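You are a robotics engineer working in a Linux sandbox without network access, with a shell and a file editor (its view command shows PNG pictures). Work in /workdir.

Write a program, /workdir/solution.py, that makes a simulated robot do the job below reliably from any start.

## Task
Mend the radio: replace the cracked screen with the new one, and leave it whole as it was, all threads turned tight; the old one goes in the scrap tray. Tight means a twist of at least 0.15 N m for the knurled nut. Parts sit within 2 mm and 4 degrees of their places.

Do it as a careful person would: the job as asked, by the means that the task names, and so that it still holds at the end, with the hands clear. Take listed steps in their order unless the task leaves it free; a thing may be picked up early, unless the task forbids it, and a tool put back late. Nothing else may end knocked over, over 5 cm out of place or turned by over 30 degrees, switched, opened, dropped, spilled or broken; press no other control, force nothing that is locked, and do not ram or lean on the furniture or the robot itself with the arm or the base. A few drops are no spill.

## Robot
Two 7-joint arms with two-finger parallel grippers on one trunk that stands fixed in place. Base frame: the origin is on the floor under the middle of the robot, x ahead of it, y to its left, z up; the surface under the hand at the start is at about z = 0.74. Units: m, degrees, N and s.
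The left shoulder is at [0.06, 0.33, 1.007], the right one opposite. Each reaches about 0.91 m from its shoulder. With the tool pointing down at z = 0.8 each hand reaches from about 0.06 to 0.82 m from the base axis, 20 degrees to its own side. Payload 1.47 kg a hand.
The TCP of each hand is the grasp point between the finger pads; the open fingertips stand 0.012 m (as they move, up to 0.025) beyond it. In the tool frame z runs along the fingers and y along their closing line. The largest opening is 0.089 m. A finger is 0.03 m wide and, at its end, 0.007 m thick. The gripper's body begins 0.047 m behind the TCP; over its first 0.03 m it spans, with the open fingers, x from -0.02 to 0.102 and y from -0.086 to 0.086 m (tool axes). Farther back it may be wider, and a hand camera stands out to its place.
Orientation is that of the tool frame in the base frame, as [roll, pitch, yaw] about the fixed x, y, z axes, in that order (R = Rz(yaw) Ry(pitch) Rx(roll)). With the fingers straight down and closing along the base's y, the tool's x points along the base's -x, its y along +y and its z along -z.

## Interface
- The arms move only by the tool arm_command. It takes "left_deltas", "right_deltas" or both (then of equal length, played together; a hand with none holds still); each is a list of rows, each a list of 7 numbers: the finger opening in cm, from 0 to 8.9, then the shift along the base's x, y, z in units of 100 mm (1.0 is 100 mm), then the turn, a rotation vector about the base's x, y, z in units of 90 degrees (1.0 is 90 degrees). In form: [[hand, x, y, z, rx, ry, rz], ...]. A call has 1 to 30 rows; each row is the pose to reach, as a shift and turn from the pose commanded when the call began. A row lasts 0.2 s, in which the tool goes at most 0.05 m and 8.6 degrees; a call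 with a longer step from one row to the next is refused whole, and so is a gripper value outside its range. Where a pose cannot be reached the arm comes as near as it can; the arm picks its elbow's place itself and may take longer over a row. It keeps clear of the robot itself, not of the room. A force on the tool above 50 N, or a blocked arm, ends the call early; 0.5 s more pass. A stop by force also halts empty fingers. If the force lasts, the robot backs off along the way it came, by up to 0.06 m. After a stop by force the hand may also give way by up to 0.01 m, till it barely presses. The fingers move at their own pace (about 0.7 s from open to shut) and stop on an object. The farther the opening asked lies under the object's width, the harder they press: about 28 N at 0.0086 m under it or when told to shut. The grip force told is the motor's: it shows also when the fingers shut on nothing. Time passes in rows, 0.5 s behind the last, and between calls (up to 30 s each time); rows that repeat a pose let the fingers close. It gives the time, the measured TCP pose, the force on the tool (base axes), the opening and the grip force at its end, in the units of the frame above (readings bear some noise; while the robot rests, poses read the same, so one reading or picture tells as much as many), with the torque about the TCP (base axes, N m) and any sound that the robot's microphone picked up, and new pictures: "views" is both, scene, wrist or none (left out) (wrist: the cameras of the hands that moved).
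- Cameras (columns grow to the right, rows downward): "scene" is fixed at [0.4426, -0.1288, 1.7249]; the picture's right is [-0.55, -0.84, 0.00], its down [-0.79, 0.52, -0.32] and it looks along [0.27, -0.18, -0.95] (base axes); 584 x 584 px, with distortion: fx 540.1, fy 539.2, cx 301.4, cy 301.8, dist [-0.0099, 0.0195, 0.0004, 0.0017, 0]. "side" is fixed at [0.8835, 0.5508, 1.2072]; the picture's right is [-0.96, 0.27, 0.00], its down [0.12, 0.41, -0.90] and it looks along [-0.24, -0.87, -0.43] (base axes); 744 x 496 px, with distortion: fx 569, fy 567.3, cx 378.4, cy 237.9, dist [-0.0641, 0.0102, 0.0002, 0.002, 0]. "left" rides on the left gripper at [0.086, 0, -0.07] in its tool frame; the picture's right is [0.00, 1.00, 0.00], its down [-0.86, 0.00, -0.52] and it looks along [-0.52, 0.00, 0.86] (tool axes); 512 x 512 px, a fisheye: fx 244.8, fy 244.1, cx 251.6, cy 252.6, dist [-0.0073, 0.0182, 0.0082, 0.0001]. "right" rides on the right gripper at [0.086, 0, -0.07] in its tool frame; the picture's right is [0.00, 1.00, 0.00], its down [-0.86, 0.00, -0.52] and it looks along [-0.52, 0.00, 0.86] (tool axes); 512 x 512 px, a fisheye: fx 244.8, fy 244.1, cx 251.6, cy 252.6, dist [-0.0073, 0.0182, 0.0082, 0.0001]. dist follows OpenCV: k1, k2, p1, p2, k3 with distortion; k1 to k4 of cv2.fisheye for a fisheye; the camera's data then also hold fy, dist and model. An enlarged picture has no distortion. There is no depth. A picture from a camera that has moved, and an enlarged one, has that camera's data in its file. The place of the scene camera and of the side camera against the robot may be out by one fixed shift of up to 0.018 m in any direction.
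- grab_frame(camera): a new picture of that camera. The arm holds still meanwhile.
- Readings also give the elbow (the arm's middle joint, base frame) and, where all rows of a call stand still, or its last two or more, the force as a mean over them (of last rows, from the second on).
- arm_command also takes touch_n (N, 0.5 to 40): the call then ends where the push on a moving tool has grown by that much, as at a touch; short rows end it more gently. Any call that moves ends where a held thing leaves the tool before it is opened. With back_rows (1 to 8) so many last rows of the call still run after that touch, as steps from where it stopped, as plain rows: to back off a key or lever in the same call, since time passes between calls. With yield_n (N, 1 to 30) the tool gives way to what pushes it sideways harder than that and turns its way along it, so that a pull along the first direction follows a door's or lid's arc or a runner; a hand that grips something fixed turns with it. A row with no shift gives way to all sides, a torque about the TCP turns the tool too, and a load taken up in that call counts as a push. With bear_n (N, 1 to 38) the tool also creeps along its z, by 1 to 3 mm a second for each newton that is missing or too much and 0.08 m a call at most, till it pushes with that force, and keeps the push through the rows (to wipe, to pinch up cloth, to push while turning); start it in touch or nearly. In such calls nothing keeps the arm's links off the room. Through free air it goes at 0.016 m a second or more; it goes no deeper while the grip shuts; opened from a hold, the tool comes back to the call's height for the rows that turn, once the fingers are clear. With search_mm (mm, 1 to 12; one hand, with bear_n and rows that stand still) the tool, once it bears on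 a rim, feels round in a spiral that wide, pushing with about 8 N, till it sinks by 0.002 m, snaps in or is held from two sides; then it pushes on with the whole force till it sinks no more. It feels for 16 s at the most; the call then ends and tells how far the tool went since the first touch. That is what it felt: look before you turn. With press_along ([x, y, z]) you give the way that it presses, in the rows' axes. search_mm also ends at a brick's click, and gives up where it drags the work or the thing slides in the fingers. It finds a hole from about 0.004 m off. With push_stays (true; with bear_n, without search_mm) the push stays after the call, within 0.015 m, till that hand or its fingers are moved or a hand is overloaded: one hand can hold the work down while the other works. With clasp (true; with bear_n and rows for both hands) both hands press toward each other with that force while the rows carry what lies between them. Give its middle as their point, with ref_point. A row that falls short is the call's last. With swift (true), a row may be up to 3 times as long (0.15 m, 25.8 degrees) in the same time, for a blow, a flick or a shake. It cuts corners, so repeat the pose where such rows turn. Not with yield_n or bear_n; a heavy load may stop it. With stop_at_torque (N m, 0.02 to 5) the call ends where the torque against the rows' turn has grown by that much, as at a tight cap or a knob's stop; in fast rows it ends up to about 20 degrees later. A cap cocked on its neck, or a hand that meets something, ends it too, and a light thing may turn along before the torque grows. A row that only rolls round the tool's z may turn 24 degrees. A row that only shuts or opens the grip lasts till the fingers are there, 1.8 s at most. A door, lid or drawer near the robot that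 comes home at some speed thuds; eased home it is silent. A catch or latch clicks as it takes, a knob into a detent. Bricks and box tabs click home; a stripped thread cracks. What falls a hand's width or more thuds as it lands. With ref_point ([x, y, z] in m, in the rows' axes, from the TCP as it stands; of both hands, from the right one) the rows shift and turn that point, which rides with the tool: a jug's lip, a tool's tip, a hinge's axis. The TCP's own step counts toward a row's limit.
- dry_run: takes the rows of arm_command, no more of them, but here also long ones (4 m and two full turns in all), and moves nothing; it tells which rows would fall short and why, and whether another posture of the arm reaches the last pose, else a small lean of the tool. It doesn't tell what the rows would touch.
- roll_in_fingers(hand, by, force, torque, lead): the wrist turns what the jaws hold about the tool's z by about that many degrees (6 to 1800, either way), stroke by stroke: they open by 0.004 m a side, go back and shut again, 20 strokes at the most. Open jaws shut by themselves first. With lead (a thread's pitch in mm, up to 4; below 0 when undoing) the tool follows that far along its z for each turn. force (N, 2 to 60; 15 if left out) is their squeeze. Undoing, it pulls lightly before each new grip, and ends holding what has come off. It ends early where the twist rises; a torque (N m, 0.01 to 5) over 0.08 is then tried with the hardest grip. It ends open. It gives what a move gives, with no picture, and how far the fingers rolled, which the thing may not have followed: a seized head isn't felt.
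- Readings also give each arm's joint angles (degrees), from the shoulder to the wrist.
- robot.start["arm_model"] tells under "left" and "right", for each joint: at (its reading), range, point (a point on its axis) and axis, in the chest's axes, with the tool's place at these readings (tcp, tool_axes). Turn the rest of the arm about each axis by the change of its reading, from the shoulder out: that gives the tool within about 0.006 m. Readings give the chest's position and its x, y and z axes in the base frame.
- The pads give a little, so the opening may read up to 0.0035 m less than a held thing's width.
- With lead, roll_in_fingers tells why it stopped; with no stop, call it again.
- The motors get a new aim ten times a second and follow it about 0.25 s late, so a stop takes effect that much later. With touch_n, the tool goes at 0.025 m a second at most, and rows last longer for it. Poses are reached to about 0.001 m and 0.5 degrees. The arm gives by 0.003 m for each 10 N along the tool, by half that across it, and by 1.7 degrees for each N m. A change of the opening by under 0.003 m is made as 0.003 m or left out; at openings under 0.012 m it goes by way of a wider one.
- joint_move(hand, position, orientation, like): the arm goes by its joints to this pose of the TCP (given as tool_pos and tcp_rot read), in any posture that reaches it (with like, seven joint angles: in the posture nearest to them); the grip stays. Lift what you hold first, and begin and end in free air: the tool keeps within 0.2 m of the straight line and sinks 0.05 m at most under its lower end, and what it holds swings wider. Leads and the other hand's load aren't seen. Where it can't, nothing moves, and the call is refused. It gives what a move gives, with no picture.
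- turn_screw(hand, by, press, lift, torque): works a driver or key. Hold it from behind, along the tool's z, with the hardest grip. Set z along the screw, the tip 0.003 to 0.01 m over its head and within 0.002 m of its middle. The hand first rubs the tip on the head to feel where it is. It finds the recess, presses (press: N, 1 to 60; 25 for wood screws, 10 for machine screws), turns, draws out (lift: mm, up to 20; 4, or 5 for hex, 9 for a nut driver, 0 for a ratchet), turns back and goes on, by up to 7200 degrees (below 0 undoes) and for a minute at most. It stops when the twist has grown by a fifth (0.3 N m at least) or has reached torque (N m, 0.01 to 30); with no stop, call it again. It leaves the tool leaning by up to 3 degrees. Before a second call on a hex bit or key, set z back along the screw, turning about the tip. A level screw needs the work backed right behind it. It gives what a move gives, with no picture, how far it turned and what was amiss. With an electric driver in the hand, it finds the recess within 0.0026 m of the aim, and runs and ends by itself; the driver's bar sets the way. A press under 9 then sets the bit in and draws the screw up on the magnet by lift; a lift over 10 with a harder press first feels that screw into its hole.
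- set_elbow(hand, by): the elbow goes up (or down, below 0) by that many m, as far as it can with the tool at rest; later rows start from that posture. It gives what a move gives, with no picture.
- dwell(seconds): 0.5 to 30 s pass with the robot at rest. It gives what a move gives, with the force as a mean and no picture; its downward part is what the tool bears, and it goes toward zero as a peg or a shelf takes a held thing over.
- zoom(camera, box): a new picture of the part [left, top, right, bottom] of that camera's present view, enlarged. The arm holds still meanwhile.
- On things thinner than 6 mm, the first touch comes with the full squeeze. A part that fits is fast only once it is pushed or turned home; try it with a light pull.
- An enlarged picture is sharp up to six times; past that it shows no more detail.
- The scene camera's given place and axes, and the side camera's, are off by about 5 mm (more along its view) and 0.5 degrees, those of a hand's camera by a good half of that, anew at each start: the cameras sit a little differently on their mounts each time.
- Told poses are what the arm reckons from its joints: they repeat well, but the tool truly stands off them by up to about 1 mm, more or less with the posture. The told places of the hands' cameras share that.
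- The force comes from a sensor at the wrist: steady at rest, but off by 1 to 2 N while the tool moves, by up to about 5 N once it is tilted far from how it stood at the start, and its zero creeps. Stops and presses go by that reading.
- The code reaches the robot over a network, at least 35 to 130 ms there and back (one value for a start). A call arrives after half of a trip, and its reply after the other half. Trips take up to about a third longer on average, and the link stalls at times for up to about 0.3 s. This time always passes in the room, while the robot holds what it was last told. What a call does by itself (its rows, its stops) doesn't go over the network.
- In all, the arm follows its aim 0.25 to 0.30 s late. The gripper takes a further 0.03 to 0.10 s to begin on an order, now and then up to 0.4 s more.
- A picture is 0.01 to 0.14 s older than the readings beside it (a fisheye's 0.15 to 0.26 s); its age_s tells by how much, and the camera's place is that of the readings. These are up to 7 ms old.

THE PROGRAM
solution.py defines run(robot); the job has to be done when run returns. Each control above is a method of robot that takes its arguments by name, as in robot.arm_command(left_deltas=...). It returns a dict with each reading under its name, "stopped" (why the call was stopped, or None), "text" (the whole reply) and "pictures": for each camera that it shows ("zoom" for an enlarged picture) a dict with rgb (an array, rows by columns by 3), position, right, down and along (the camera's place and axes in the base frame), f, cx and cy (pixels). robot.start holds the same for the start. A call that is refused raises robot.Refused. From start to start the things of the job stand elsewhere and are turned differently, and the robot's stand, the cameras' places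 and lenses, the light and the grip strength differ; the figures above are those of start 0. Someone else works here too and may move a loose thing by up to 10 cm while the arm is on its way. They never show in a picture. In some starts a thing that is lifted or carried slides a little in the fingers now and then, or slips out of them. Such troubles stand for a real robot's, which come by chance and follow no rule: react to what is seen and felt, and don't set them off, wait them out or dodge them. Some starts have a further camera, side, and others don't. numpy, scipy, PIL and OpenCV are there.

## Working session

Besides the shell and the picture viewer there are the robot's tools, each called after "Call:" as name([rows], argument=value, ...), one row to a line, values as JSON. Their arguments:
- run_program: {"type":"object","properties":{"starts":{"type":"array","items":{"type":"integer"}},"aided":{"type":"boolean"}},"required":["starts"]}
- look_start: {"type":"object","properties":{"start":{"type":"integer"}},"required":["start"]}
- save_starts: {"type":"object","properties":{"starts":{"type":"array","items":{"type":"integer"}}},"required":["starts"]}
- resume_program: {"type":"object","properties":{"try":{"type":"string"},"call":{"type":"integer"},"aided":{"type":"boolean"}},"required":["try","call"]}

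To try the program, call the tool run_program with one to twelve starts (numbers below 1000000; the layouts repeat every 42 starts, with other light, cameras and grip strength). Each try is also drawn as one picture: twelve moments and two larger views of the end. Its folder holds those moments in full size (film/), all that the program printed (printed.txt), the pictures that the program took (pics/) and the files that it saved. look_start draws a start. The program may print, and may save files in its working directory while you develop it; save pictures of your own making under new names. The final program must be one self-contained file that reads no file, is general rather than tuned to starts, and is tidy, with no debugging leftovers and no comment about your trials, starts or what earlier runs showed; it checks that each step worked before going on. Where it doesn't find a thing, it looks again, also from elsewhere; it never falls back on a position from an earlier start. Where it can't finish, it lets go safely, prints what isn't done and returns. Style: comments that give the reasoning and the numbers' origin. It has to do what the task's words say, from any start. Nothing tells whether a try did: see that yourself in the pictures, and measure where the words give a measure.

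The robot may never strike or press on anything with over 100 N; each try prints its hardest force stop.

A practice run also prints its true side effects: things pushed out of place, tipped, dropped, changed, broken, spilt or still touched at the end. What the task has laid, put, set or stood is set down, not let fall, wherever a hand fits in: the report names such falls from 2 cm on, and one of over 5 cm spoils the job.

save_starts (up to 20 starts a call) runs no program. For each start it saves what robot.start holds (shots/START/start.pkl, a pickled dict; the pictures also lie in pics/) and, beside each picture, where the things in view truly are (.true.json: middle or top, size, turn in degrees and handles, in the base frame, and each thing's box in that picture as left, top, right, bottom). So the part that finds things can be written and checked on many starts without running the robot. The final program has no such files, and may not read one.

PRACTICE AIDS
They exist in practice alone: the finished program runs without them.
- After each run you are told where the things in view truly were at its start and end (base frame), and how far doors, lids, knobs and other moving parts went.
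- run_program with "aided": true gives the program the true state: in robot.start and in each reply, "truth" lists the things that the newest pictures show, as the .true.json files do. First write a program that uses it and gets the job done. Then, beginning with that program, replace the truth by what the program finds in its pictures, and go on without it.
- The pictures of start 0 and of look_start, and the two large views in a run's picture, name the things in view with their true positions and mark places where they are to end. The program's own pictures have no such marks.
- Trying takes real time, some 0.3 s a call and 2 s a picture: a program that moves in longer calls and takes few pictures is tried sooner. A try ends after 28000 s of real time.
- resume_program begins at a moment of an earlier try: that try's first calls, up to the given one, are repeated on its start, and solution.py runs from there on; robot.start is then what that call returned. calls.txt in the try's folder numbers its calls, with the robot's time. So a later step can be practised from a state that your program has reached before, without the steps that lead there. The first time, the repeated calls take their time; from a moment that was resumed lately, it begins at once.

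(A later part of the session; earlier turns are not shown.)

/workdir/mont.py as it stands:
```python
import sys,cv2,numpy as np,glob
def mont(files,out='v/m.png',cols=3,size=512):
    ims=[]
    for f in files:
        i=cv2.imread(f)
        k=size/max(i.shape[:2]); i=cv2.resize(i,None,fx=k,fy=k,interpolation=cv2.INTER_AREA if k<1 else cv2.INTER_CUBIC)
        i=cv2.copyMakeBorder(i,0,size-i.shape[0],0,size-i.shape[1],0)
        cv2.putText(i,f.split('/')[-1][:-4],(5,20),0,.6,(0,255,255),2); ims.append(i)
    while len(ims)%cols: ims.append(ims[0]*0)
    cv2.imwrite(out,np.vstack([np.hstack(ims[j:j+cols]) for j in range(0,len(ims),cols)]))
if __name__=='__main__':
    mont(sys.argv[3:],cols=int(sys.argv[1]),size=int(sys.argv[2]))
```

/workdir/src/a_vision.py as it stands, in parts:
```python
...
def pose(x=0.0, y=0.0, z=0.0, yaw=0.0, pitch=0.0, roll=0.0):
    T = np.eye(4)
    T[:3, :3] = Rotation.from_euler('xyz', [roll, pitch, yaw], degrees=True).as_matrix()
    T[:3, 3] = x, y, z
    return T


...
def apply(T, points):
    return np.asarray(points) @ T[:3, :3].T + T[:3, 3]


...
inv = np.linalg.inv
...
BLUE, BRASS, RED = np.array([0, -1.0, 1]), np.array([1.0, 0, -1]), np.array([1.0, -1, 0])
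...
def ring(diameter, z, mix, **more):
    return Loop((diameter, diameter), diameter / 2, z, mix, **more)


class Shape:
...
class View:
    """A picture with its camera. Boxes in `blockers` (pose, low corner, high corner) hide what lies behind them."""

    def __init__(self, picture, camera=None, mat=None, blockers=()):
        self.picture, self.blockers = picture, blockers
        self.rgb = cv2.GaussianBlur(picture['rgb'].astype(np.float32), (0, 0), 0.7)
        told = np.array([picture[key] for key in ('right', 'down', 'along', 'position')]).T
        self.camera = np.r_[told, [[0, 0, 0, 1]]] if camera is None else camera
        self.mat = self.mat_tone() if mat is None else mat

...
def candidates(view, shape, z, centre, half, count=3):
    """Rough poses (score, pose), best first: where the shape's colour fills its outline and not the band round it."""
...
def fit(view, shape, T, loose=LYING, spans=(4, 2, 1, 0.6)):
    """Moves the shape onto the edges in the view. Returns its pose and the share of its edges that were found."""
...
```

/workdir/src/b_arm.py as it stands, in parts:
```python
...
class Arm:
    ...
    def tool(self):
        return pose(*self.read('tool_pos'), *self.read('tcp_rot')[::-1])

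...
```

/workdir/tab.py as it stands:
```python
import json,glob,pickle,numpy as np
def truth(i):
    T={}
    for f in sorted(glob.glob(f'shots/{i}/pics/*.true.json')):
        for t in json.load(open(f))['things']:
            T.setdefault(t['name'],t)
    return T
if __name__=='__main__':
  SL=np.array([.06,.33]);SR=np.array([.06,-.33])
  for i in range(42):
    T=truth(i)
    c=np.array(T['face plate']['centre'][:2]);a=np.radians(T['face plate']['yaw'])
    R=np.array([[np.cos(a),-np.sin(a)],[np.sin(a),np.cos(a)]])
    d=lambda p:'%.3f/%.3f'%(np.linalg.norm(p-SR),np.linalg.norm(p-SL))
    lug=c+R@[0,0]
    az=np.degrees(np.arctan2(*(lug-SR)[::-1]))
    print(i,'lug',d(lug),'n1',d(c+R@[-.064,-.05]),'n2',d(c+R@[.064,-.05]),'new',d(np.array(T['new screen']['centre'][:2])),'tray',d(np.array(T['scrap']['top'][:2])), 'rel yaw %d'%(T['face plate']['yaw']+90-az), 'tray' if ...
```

```bash
cd /workdir && grep -n "did not shut\|in the way\|not on the" runs/020_start1/printed.txt; python lg.py 020_start1 212 232 170 | cut -c1-170; cat dev/mock.py
```

```text
256:fit the new screen: the fingers did not shut on the new screen
[357.7 #212] r move 12 [0 0 0.04 -59.89 0.07 0.02 0.03] {touch_n: 4} -> [635.9 -129.6 787.2] [-179.7 0.2 19.1] F [0.2 0.2 -0.5] Mz 0.0 w 0.032 j 43.6 15.2 |
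[360.0 #213] r move 11 [0 0 0 -20 0 0 0] {touch_n: 2.5} -> [635.9 -129.4 775.6] [-179.7 0.1 19.1] F [0.4 0.2 0.2] Mz -0.01 w 0.032 j 44.7 15.5 | stopped in row 8 : TOUCH
[361.2 #214] r move 5 [0 0 0 -8.13 0 0 0] {touch_n: 2.5} -> [636.1 -129.4 775.6] [-179.7 0.1 19.1] F [0.1 0.1 0.4] Mz -0.01 w 0.032 j 44.7 15.5 | stopped in row 3 : TOUCH
[362.2 #215] r set_fingers 1 [5 0 0 0 0 0 0] -> [636 -129.4 775.6] [-179.7 0.1 19.1] F [0.3 0.0 -0.1] Mz -0.01 w 0.0501 j 44.7 15.5 |
[363.7 #216] r move 4 [5 0 0 68.4 0 0 0] -> [635.2 -129.3 844.1] [-179.7 0.1 19.1] F [0.3 -0.1 -0.4] Mz -0.01 w 0.0501 j 38.3 13.3 |
[365.3 #217] r move 5 [5 -38.07 -13.32 9 -0.04 0 0.02] -> [597.5 -142.9 853.1] [-179.7 0.1 19.1] F [0.4 0.0 -0.2] Mz -0.01 w 0.0501 j 30.1 12.8 |
[365.3 #218] fit SCREEN recognise (635.8 -129.4 743.7 | 0.0 0.0 19.2) d (0.9 -0.1 -0.3 | 0.0 0.0 0.0) q 0.99 pic 218
done: put the cracked screen in the scrap tray
[368.1 #219] r move 10 [5 -88.26 -234.16 52.97 -0.09 -0.04 -25.15] -> [508.8 -377.1 906.1] [-179.8 -0.2 -6.0] F [0.2 0.0 -0.3] Mz 0.0 w 0.0501 j 0.7 0.0 |
[368.1 #220] fit BODY recognise (524.1 -378.5 739.7 | 0.0 0.0 -53.6) d (0.0 0.2 -0.3 | 0.0 0.0 -0.0) q 0.86 pic 220
[371.3 #221] r move 12 [5 -75.24 337.18 -57.03 -0.08 0.04 43.81] -> [434.1 -39.6 848.6] [179.8 0.1 37.7] F [0.3 0.1 -0.1] Mz -0.01 w 0.0501 j 14.7 11.3 |
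[371.3 #222] fit SCREEN recognise (465.4 -15.1 739.9 | 0.0 0.0 168.4) d (-0.0 -0.2 -0.1 | 0.0 0.0 0.1) q 1.00 pic 222
[374.1 #223] r move 10 [5 31.52 24.62 -4.88 0.07 -0.02 -49.4] -> [465.1 -15.3 844.5] [-179.9 0.3 -11.5] F [0.2 0.0 -0.2] Mz -0.01 w 0.0501 j 20.7 60.2 |
[377.8 #224] r move 15 [5 0.08 0.05 -72.15 -0.05 -0.08 -0.03] {touch_n: 5} -> [465.7 -15.4 772.1] [-179.9 0.0 -11.5] F [0.2 0.1 -0.2] Mz -0.01 w 0.0501 j 29.5 66.1 |
[379.0 #225] r set_fingers 1 [0 0 0 0 0 0 0] -> [465.6 -15.5 772.1] [-179.9 0.0 -11.5] F [0.3 0.0 -0.1] Mz 0.0 w 0.0 j 29.5 66.1 |
[380.3 #226] r set_fingers 1 [5 0 0 0 0 0 0] -> [465.6 -15.5 772.1] [-179.9 0.0 -11.5] F [0.2 0.0 -0.2] Mz 0.0 w 0.0501 j 29.5 66.1 |
fit the new screen: the fingers did not shut on the new screen
[381.9 #227] r move 5 [5 0 0 72 0 0 0] -> [465.7 -15.3 844.5] [-179.8 -0.1 -11.5] F [0.1 0.0 -0.1] Mz -0.02 w 0.0501 j 20.7 60.8 |
[385.2 #228] r move 13 [5 43.83 -361.77 62 0 0 5.65] -> [509.4 -377 906.4] [180.0 -0.2 -5.9] F [0.1 -0.1 -0.2] Mz -0.01 w 0.0501 j 0.7 0.1 |
[385.2 #229] fit BODY recognise (524.4 -378.4 739.7 | 0.0 0.0 -53.6) d (0.1 0.2 -0.3 | 0.0 0.0 0.0) q 0.87 pic 229
[388.4 #230] r move 12 [5 -75.48 337.26 -57.12 -0.02 0.06 43.78] -> [433.6 -39.8 848.7] [-180.0 -0.2 37.6] F [0.2 -0.2 -0.2] Mz -0.01 w 0.0501 j 13.3 9.5 |
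[388.4 #231] fit SCREEN recognise (466.1 -15.3 740.0 | 0.0 0.0 171.3) d (-0.8 -0.0 -0.0 | 0.0 0.0 2.9) q 0.13 pic 231
[388.4 #231] fit SCREEN recognise (410.1 -20.8 739.7 | 0.0 0.0 171.0) d (0.3 -0.3 -0.3 | 0.0 0.0 -3.0) q 1.00 pic 231
[388.4 #231] fit SCREEN recognise (427.4 32.9 740.0 | 0.0 0.0 0.0) d (0.0 0.0 0.0 | 0.0 0.0 0.0) q 0.00 pic 231
[390.3 #232] r move 5 [5 -53.58 -7.59 0.09 -0.04 0.05 3.68] -> [380.2 -47.6 848.8] [180.0 -0.1 41.5] F [0.1 0.0 0.0] Mz -0.01 w 0.0501 j 3.2 2.4 |
"""Ideal-world stand-in to check the job's logic, reach and parking on all layouts."""
import sys,pickle,importlib,traceback; sys.path[:0]=['/workdir','/workdir/src']
import numpy as np, cv2
import all as S
from all import pose,inv,MM,yaw_of,wrap,apart,moved,apply
from tab import truth
from scipy.spatial.transform import Rotation
class Refused(Exception): pass
class Bot:
    Refused=Refused
    def __init__(s,i):
        s.start=pickle.load(open(f'/workdir/shots/{i}/start.pkl','rb')); s.st=dict(s.start); T=truth(i); s.notes=[]; s.t=0
        R=pose(*T['face plate']['centre'][:2],.74,T['face plate']['yaw'])
        s.th={'body':[S.BODY,R,0],'plate':[S.PLATE,R@pose(0,0,.026),.0141],'frame':[S.FRAME,R@pose(0,-.046,.026),.045],'old':[S.SCREEN,R@pose(0,-.046,.021),.0318],
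          'n0':[S.NUT,R@pose(-.064,-.05,.042),.024],'n1':[S.NUT,R@pose(.064,-.05,.042),.024],'new':[S.SCREEN,pose(*T['new screen']['centre'][:2],.74,T['new screen']['yaw']),.0318],
          'tray':[S.TRAY,pose(*T['scrap']['top'][:2],.74,T.get('scrap tray',{}).get('yaw',0)),0]}
        s.first={k:v[1].copy() for k,v in s.th.items()}
        s.thread={'n0':0,'n1':0}; s.held={'left':None,'right':None}; s.path=[]; s.maxtilt=0; s.used=set()
        s.T={h:pose(*s.st[h+'_tool_pos'],*s.st[h+'_tcp_rot'][::-1]) for h in s.held}; s.j={h:s.st[h+'_joint angles'][6] for h in s.held}
    def floor(s,n,P):
        loc=(inv(s.th['body'][1])@P)[:3,3]
        if np.hypot(*loc[:2])<.1: return .74+{'n0':.0475,'n1':.0475,'plate':.026,'frame':.026}.get(n,.021)
        return .744 if apart(P,s.th['tray'][1])[0]<.05 else .74
    def arm_command(s,**k):
        h='left' if 'left_deltas' in k else 'right'; rows=np.array(k[h+'_deltas']); assert 1<=len(rows)<=30; sg=1 if h=='left' else -1
        sh=np.array([.06,.33*sg,1.007]); az=lambda T:np.degrees(np.arctan2(T[1,3]-sh[1],T[0,3]-sh[0]))
        T0=s.T[h]; stop=None; F=0; M=0; s.t+=.6
        for r in rows:
            assert 0<=r[0]<=8.9; s.t+=.2
            T=moved(T0,r[1:4]/10,r[4:]*90); P=s.T[h]; d,a=apart(P,T)
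            assert d<=.05 and (a<=8.6 or (d<1e-9 and a<=24 and abs(T[:3,2]-P[:3,2]).max()<1e-6)),(d,a)
            dy=wrap(yaw_of(T)-yaw_of(P)); s.j[h]+=sg*(dy*.92-(az(T)-az(P)))
            if abs(s.j[h])>172: s.notes.append('j7 %s %.0f'%(h,s.j[h]))
            v=sh-apply(T,[0,0,-.247]); ax=v@T[:3,2]; st=np.hypot(ax,np.sqrt(v@v-ax*ax)-.076)
            if st>.645: s.notes.append('stretch %s %.3f'%(h,st))
            if s.held[h]:
                n,H=s.held[h]
                if n in s.thread and s.thread[n] is not None:
                    s.thread[n]+=dy
                    if s.thread[n]>2300: s.thread[n]=None; s.held[h]=(n,inv(T)@S.shifted(s.th[n][1],[0,0,.0058]))
                    elif s.thread[n]<0:
                        M=.25; s.thread[n]=0
                        if 'stop_at_torque' in k: stop='torque'
                    elif T[2,3]>T0[2,3]+.002: F=-4
                else:
                    Q=T@H; f=s.floor(n,Q)
                    if Q[2,3]<f and 'touch_n' in k: T=S.shifted(T,[0,0,f-Q[2,3]]); stop="row's line"
                    s.th[n][1]=T@H
                    if n in s.thread and Q[2,3]<f and f>.78 and dy<-5: s.thread[n]=2160; s.th[n][1][2,3]=.782
                    s.maxtilt=max(s.maxtilt,np.degrees(np.arccos(-T[2,2]))); s.used.add(h)
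            s.T[h]=T; s.path.append((h,T[:3,3].copy(),s.held[h] and s.held[h][0]))
            if r[0]<1 and not s.held[h]:
                tip=apply(T,[0,0,.024]); c=[(np.linalg.norm(tip-apply(P,[0,0,{'plate':.02,'old':.008,'new':.008}.get(n,.004)])),n) for n,(_,P,w) in s.th.items() if w and not(n=='old' and apart(P,s.th['frame'][1])[0]<.01)]
                if min(c)[0]<.012: s.held[h]=(min(c)[1],inv(T)@s.th[min(c)[1]][1])
            elif r[0]>1: s.held[h]=None
            if stop: break
        e=Rotation.from_matrix(s.T[h][:3,:3]).as_euler('xyz',degrees=True)
        s.st.update({'stopped':stop,'text':'','clock':s.t,h+'_tool_pos':list(s.T[h][:3,3]),h+'_tcp_rot':list(e),h+'_ft_force':[0,0,F],h+'_moment':[0,0,M],h+'_grip_width':s.th[s.held[h][0]][2] if s.held[h] else rows[-1][0]/100,h+'_joint angles':[0]*6+[s.j[h]]})
        return dict(s.st)
    def grab_frame(s,camera): return {'pictures':{camera:dict(s.start['pictures'][camera],fake=True)}}
    def zoom(s,camera,box):
        if max(box[2]-box[0],box[3]-box[1])>400 : s.notes.append('wide')
        return {'pictures':{'zoom':dict(s.start['pictures'][camera],fake=True)}}
B=None
def fit(view,shape,T,loose=None,spans=None):
    c=[(apart(P,T)[0],n) for n,(sh,P,_) in B.th.items() if sh is shape]
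    return (S.nearest_like(B.th[min(c)[1]][1].copy(),shape,T),1.0) if min(c)[0]<.015 else (T.copy(),.1)
S.fit=fit
S.candidates=lambda view,shape,z,centre,half,count=3:[(.8,P.copy()) for sh,P,_ in B.th.values() if sh is shape and abs(P[2,3]-z)<.003 and (abs(P[:2,3]-centre)<half).all()]
S.on_mat=lambda *a:True
S.calibrate=lambda *a:(np.zeros(6),1)
if hasattr(S,'cracked'): S.cracked=lambda view,T:apart(T,B.th['old'][1])[0]<.01
nm=S.Job.note_mat; S.Job.note_mat=lambda s,v:v if v.picture.get('fake') else nm(s,v)
init=S.Job.__init__
def _i(s,r): init(s,r); B.job=s
S.Job.__init__=_i
if __name__=='__main__':
  ims=[]
  for i in map(int,sys.argv[1:]) if len(sys.argv)>1 else range(42):
    B=Bot(i); out=[]; S.print=lambda *a:out.append(' '.join(a))
    try: S.run(B)
    except Exception: out.append(traceback.format_exc())
    ok=all(apart(B.th[n][1],B.first[n])[0]<.001 for n in('plate','frame')) and apart(B.th['new'][1],B.first['old'])[0]<.001 and apart(B.th['old'][1],B.first['tray'])[0]<.03 and B.thread=={'n0':0,'n1':0}
    print(i,'OK' if ok else 'FAIL','t %.0f'%B.t,'tilt %.0f'%B.maxtilt,B.used,sorted(set(B.notes))[-3:],[o for o in out if not o.startswith('done')][:3],flush=True)
    G=S.grid((.6,-.1),(.4,.65),.74,.003); v=S.View(B.start['pictures']['scene']); im=np.clip(v.sample(v.project(G))[...,::-1]*1.5,0,255).astype(np.uint8).copy()
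    m=cv2.resize(B.job.mat.astype(np.uint8),im.shape[1::-1]); im[m>0]=im[m>0]*.5+[0,60,0]
    px=lambda p:tuple(np.round((p[1::-1]-G[0,0,1::-1])/.003).astype(int))
    for (h,p,n),(h2,q,_) in zip(B.path,B.path[1:]):
        if h==h2 and p[2]<.93: cv2.line(im,px(p),px(q),(0,255,255) if n else (255,128,0) if h=='right' else (255,0,255))
    pl=[p for h,p,n in B.path if n=='plate' and p[2]<.79]
    if pl: cv2.circle(im,px(pl[0]),int(.113/.003),(255,255,255))
    im=im[::-1,::-1].copy(); cv2.putText(im,str(i),(5,20),0,.7,(0,0,255),2); ims.append(im)
  for k in range(0,len(ims),15):
    g=ims[k:k+15]; g+=[g[0]*0]*(15-len(g)); cv2.imwrite('/workdir/v/mock%d.png'%(k//15),np.vstack([np.hstack(g[j:j+3]) for j in range(0,15,3)]))
```

```bash
cd /workdir && python - <<'E'
from tab import truth
import numpy as np
print([int((truth(i)['new screen']['yaw']-truth(i)['face plate']['yaw']+180)%360-180) for i in range(42)])
print([int(truth(i)['face plate']['yaw']) for i in range(42)])
E
ls runs/020_start1/pics | head -40 | tr '\n' ' '; grep -n "SCREEN" runs/020_start1/printed.txt | cut -c1-60 | tr '\n' ';'
```

```text
[-94, 42, -12, 108, -89, -77, -92, -106, -168, 70, 0, 102, -101, -163, 41, -164, 34, -105, -136, -103, 15, 112, 107, -145, 53, -120, 138, 18, 14, -159, 135, 85, 0, -104, 170, 64, -36, 129, -172, -54, -170, -171]
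[-63, -54, -117, -65, -140, -120, -123, -159, -75, -50, -89, -138, -76, -91, -30, -44, -53, -84, -96, -20, -114, -150, -83, -71, -60, -160, -88, -90, -100, -123, -132, -104, -102, -127, -54, -57, -150, -92, -115, -110, -87, -73]
000_left.json 000_left.png 000_right.json 000_right.png 000_scene.json 000_scene.png 000_side.json 000_side.png 004_scene.json 004_scene.png 008_zoom.json 008_zoom.png 011_zoom.json 011_zoom.png 012_right.json 012_right.png 014_zoom.json 014_zoom.png 015_right.json 015_right.png 018_zoom.json 018_zoom.png 019_right.json 019_right.png 021_zoom.json 021_zoom.png 022_right.json 022_right.png 025_scene.json 025_scene.png 027_zoom.json 027_zoom.png 030_scene.json 030_scene.png 032_zoom.json 032_zoom.png 035_zoom.json 035_zoom.png 111_zoom.json 111_zoom.png 26:  [  45.4 #26] fit SCREEN recognise (466.4 -10.2 740.0 | ;27:  [  45.4 #26] fit SCREEN recognise (465.3 -15.3 740.0 | ;28:  [  45.4 #26] fit SCREEN recognise (426.0 40.0 740.0 | 0;229:  [ 345.2 #205] fit SCREEN take_hold (486.4 -405.6 761.0;230:  [ 345.2 #205] fit SCREEN take_hold (486.0 -405.2 760.4;237:  [ 353.1 #210] fit SCREEN check_hold (634.5 -130.1 815.;246:  [ 365.3 #218] fit SCREEN recognise (635.8 -129.4 743.7;251:  [ 371.3 #222] fit SCREEN recognise (465.4 -15.1 739.9 ;261:  [ 388.4 #231] fit SCREEN recognise (466.1 -15.3 740.0 ;262:  [ 388.4 #231] fit SCREEN recognise (410.1 -20.8 739.7 ;263:  [ 388.4 #231] fit SCREEN recognise (427.4 32.9 740.0 |;265:  [ 390.3 #233] fit SCREEN recognise (410.2 -20.5 739.9 ;270:  [ 399.0 #238] fit SCREEN take_hold (410.1 -20.3 740.0 ;271:  [ 399.0 #238] fit SCREEN take_hold (409.6 -20.2 739.6 ;275:  [ 406.3 #242] fit SCREEN check_hold (487.7 -405.4 816.;
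```

```bash
cd /workdir && python mont.py 3 512 runs/020_start1/f0205.jpg runs/020_start1/f0210.jpg runs/020_start1/f0218.jpg runs/020_start1/f0222.jpg runs/020_start1/f0238.jpg runs/020_start1/f0242.jpg
```

```text
(no output)
```

View /workdir/v/m.png

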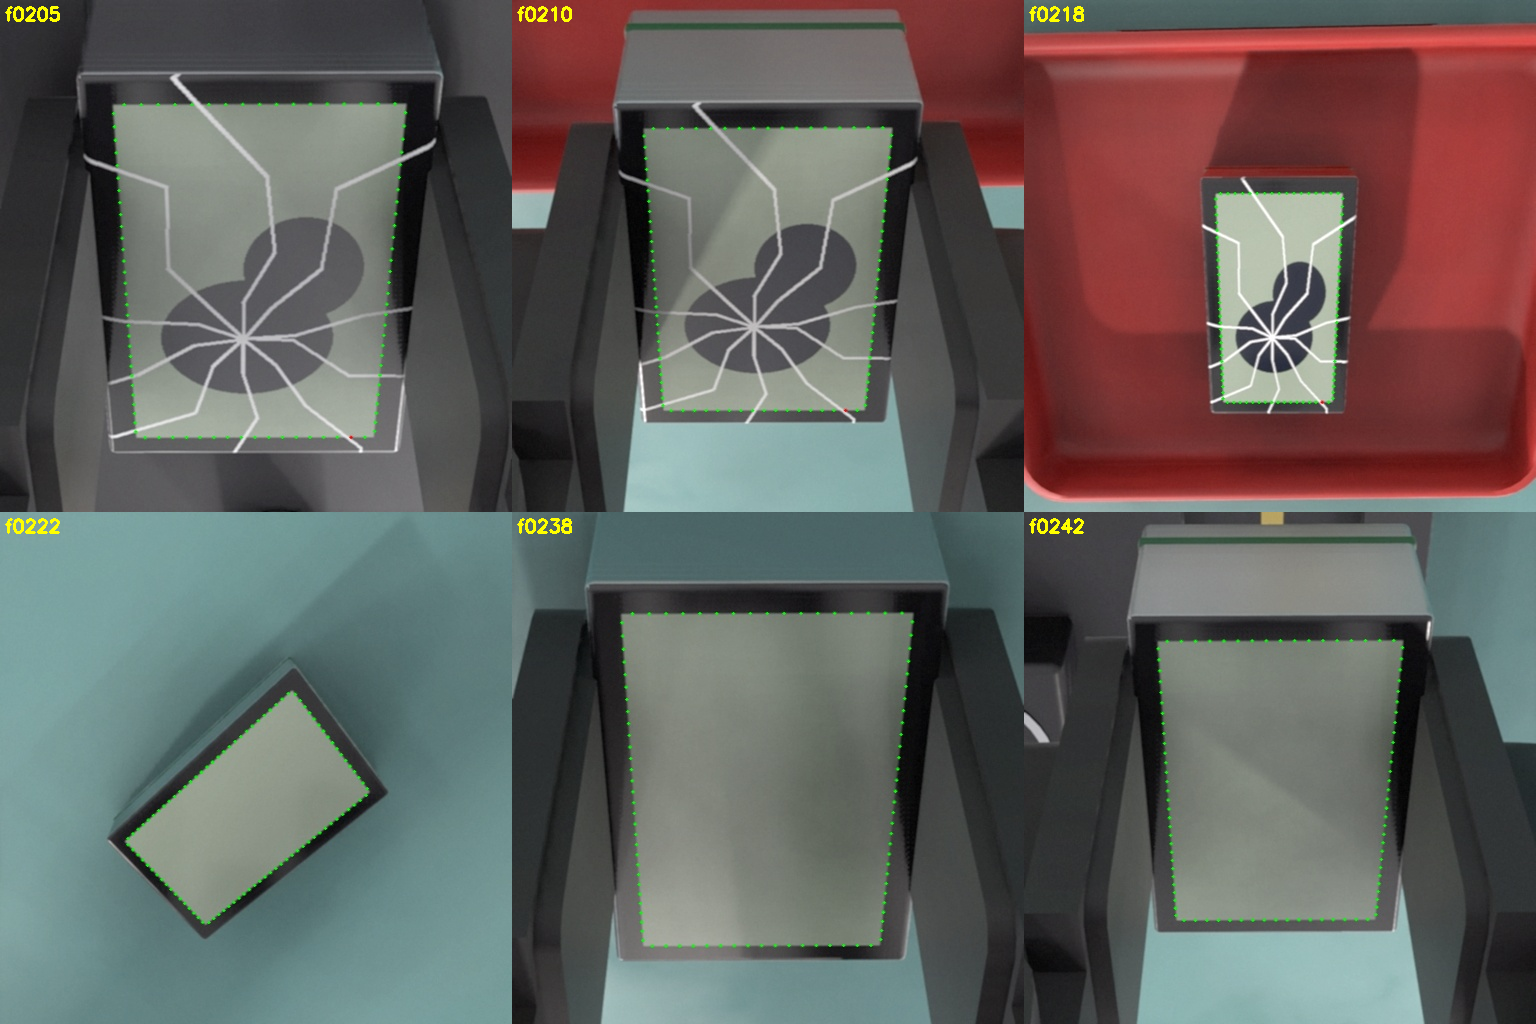

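```bash
cd /workdir && ls shots/0/pics; python mont.py 3 512 shots/0/pics/000_scene.png shots/0/pics/000_side.png shots/11/pics/000_scene.png runs/020_start0/film/09_459s.png shots/37/pics/000_scene.png shots/23/pics/000_scene.png
```

```text
000_left.json
000_left.png
000_left.true.json
000_right.json
000_right.png
000_right.true.json
000_scene.json
000_scene.png
000_scene.true.json
000_side.json
000_side.png
000_side.true.json
```

View /workdir/v/m.png

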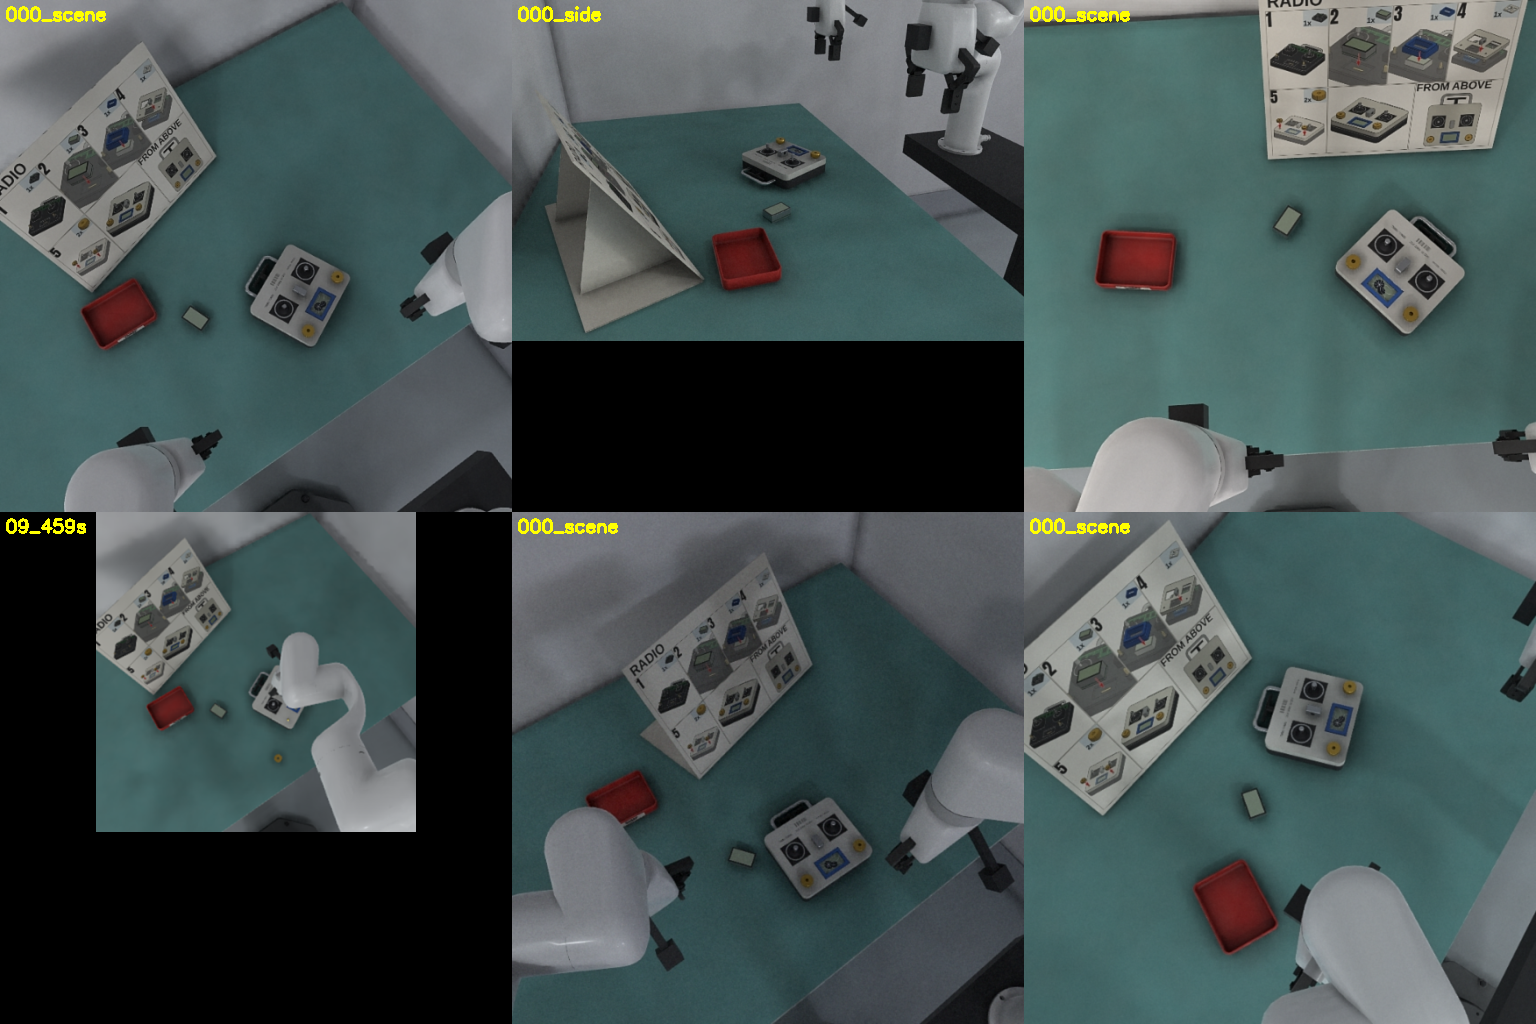

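View /workdir/v/mock0.png

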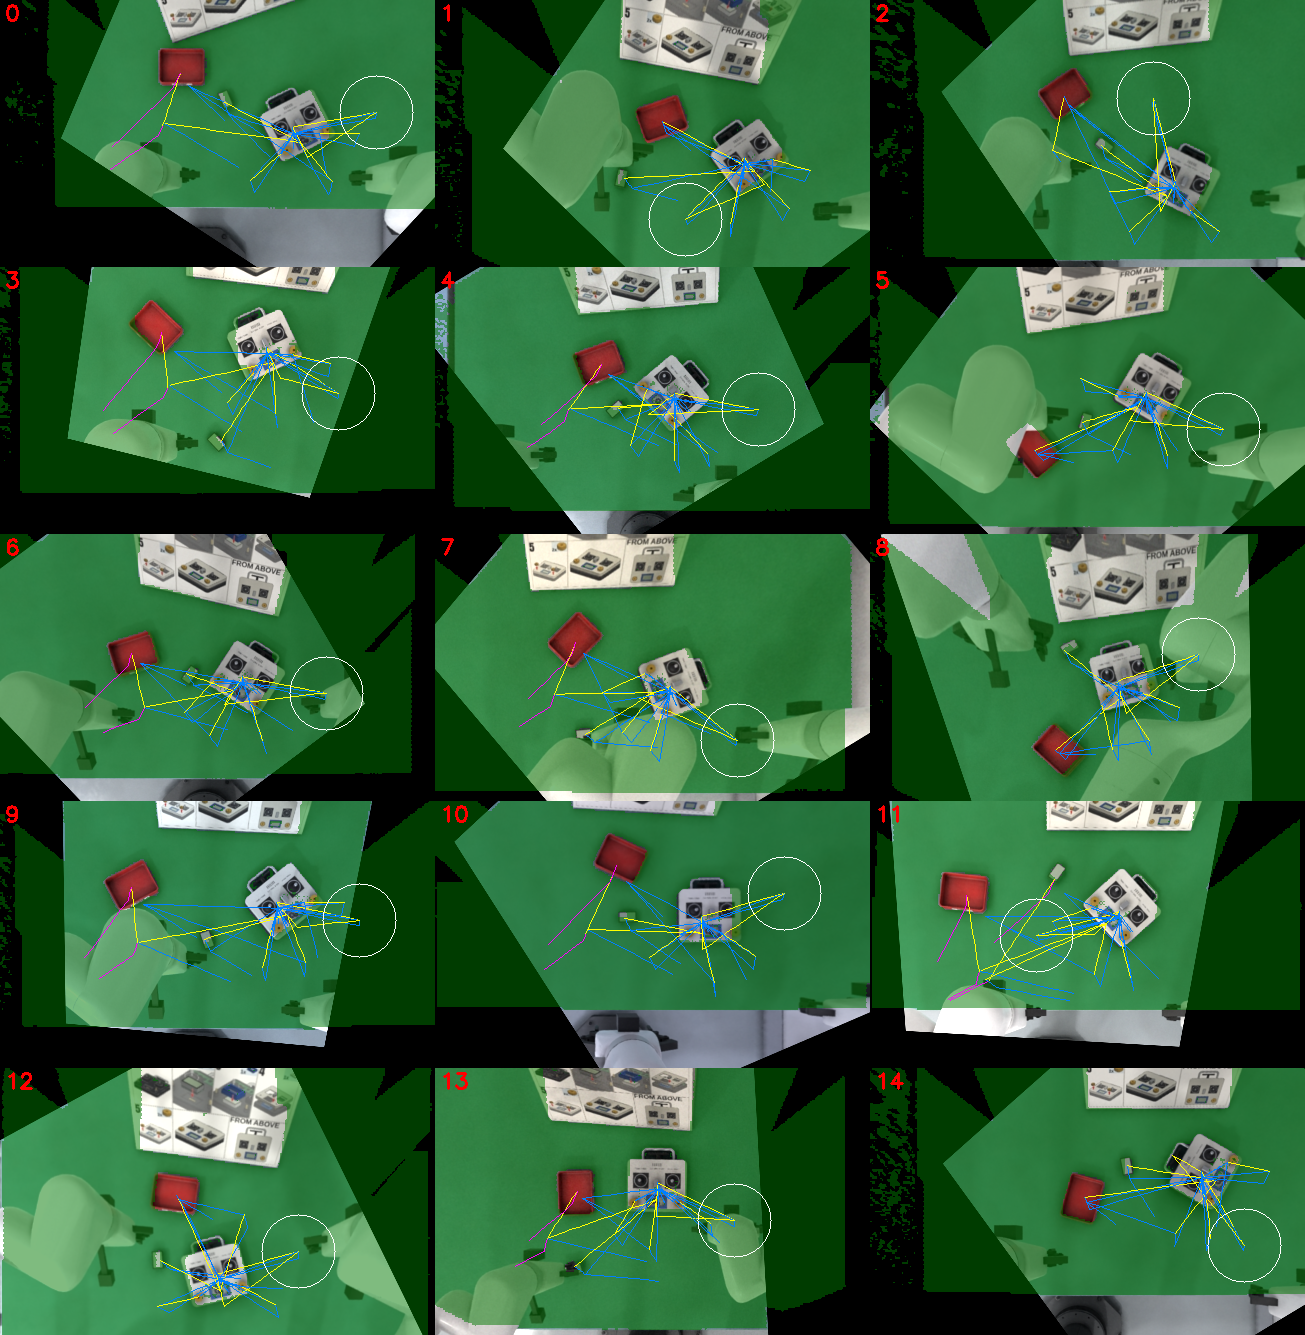

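```bash
cd /workdir && cat > dev/inhand.py <<'E'
import sys,re,pickle,glob; sys.path[:0]=['/workdir/src']
import numpy as np, cv2
import a_vision as S
from a_vision import *
np.set_printoptions(precision=2,suppress=True,linewidth=200)
def load(f):
    d=pickle.load(open(f,'rb')); p=dict(d['picture'],rgb=cv2.imdecode(d['png'],1))
    v=View(p,d['camera'],d['mat'],d['blockers']); v.tool=d['tool']; return v
def P(s):
    a=[float(x) for x in s.replace('|','').split()]; return pose(*np.array(a[:3])/1000,a[5],a[4],a[3])
if __name__=='__main__':
  for run in sorted(glob.glob('runs/020_*')):
    seen=set()
    for l in open(run+'/printed.txt'):
        m=re.search(r'fit (\w+) take_hold \(([^)]*)\) d \(([^)]*)\) q (\S+) pic (\d+)',l)
        if not m or m[5] in seen: continue
        seen.add(m[5]); v=load(f'{run}/v{int(m[5]):04d}.pkl'); T0=P(m[2])@inv(P(m[3])); sh=getattr(S,m[1])
        out=[]
        shapes=[sh] if m[1]!='NUT' else [Shape((24.5,24.5,14),'brass',0,1,[ring(D,14,BRASS,bare=True),ring(h,14,BRASS,hole=True)]) for D,h in ((24,6.6),(23.8,6.6),(23.6,6.6))]
        for s in shapes:
            T,q=fit(v,s,T0,(4,4,4,0,0,4),(3,2,1,.6)); out.append('%s q%.2f'%(((T-T0)[:3,3]@v.tool[:3,:3]*1000*[1,1,-1]),q))
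        print(run[-7:],m[1],m[5],'  '.join(out))
E
python dev/inhand.py | sort -k2,2 -s
cat > dev/scores.py <<'E'
import sys,pickle; sys.path[:0]=['/workdir','/workdir/src']
import numpy as np, all as S
from tab import truth
res={}
for i in range(0,46):
    st=pickle.load(open(f'shots/{i}/start.pkl','rb')); v=S.View(st['pictures']['scene']); T=truth(i)
    for name,sh,z,key in (('plate',S.PLATE,.766,'face plate'),('tray',S.TRAY,.74,'scrap'),('screen',S.SCREEN,.74,'new screen'),('frame',S.FRAME,.766,'screen frame'),('body',S.BODY,.74,None),('nut',S.NUT,.782,'nut')):
        for sc,P in S.candidates(v,sh,z,*S.AREA,4):
            if key=='nut':
                R=S.pose(*T['face plate']['centre'][:2],.74,T['face plate']['yaw']); ok=min(np.linalg.norm(S.apply(R,[x,-.05,0])[:2]-P[:2,3]) for x in(-.064,.064))<.03
            else: ok=key is not None and np.linalg.norm(np.array((T[key].get('centre') or T[key]['top'])[:2])-P[:2,3])<.035
            res.setdefault((name,bool(ok),bool(P[0,3]>.8)),[]).append(round(float(sc),2))
for k in sorted(res): r=sorted(res[k]); print(k,len(r),r[:8] if k[1] else r[-8:])
E
python dev/scores.py
```

```text
_start1 FRAME 187 [-0.24  0.59 -0.42] q0.81
_start1 FRAME 257 [-0.    0.37 -0.58] q0.77
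start11 FRAME 186 [-0.88 -0.07  0.73] q0.73
start37 FRAME 186 [ 0.35 -0.15  0.84] q0.72
start37 FRAME 263 [-0.26 -0.14 -0.06] q0.84
_start1 NUT 295 [-1.17  0.29 -0.75] q1.00  [-0.63  0.26 -0.22] q1.00  [-0.    0.23  0.4 ] q1.00
_start1 NUT 356 [-1.59  0.   -1.17] q1.00  [-0.92 -0.02 -0.53] q1.00  [-0.34 -0.02  0.02] q1.00
start37 NUT 304 [-1.91  0.72  0.17] q1.00  [-1.38  0.73  0.68] q1.00  [-0.85  0.72  1.19] q1.00
start37 NUT 335 [-1.53 -0.17 -0.04] q1.00  [-0.91 -0.11  0.54] q1.00  [-0.47 -0.06  0.98] q1.00
start37 NUT 366 [-1.05  0.13 -0.63] q1.00  [-0.54  0.15 -0.13] q1.00  [-0.01  0.16  0.4 ] q1.00
start37 NUT 431 [-2.61  0.44  0.17] q1.00  [-2.18  0.47  0.61] q1.00  [-1.71  0.51  1.07] q1.00
start37 NUT 463 [-1.92  0.02 -0.48] q1.00  [-1.29  0.04  0.12] q1.00  [-0.71  0.04  0.68] q1.00
start37 NUT 494 [-2.1   0.23 -1.36] q1.00  [-1.56  0.26 -0.84] q1.00  [-0.89  0.3  -0.21] q1.00
start37 NUT 514 [-1.75 -0.15 -1.55] q1.00  [-1.2  -0.14 -1.01] q1.00  [-0.45 -0.13 -0.31] q1.00
_start0 PLATE 171 [ 0.03  0.35 -0.75] q0.98
_start1 PLATE 171 [-0.26 -0.31 -0.12] q0.98
_start1 PLATE 276 [ 0.08  0.04 -0.01] q0.98
start11 PLATE 170 [-0.42  0.16 -0.05] q0.98
start37 PLATE 170 [ 0.18 -0.13 -0.02] q0.98
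start37 PLATE 284 [ 0.15 -0.45  0.02] q0.98
_start1 SCREEN 205 [-1.    0.31 -0.46] q0.99
_start1 SCREEN 238 [-0.47 -0.14 -0.39] q1.00
start11 SCREEN 204 [-1.24  0.03 -0.58] q1.00
start11 SCREEN 221 [ 3.39 -0.2   3.89] q0.79
start11 SCREEN 247 [ 1.12 -0.23  3.92] q1.00
start37 SCREEN 204 [-0.68  0.08  0.21] q1.00
start37 SCREEN 221 [-1.2  -2.29 -3.96] q1.00
start37 SCREEN 244 [-0.05  0.23  0.05] q1.00
('body', False, False) 157 [0.52, 0.58, 0.59, 0.59, 0.59, 0.6, 0.61, 0.63]
('body', False, True) 27 [0.24, 0.24, 0.24, 0.24, 0.24, 0.25, 0.26, 0.27]
('frame', False, False) 93 [0.15, 0.15, 0.15, 0.15, 0.16, 0.17, 0.17, 0.17]
('frame', False, True) 40 [0.25, 0.25, 0.25, 0.25, 0.26, 0.26, 0.27, 0.27]
('frame', True, False) 51 [0.13, 0.14, 0.14, 0.14, 0.17, 0.33, 0.35, 0.36]
('nut', False, False) 14 [0.18, 0.18, 0.18, 0.18, 0.19, 0.19, 0.19, 0.22]
('nut', False, True) 78 [0.64, 0.66, 0.68, 0.69, 0.69, 0.69, 0.7, 0.74]
('nut', True, False) 92 [0.51, 0.61, 0.64, 0.66, 0.72, 0.75, 0.75, 0.75]
('plate', False, False) 74 [0.36, 0.36, 0.36, 0.37, 0.38, 0.38, 0.39, 0.49]
('plate', False, True) 64 [0.36, 0.37, 0.37, 0.39, 0.39, 0.4, 0.4, 0.4]
('plate', True, False) 46 [0.49, 0.53, 0.53, 0.53, 0.54, 0.54, 0.55, 0.55]
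('screen', False, False) 121 [0.66, 0.67, 0.68, 0.68, 0.69, 0.7, 0.73, 0.75]
('screen', False, True) 20 [0.56, 0.56, 0.56, 0.56, 0.57, 0.57, 0.6, 0.61]
('screen', True, False) 42 [0.72, 0.74, 0.75, 0.78, 0.81, 0.82, 0.83, 0.83]
('screen', True, True) 1 [0.85]
('tray', False, False) 93 [0.2, 0.2, 0.2, 0.21, 0.21, 0.24, 0.25, 0.51]
('tray', False, True) 46 [0.24, 0.24, 0.24, 0.24, 0.25, 0.25, 0.26, 0.28]
('tray', True, False) 39 [0.67, 0.71, 0.71, 0.72, 0.73, 0.76, 0.77, 0.77]
('tray', True, True) 6 [0.74, 0.76, 0.81, 0.84, 0.87, 0.9]
```

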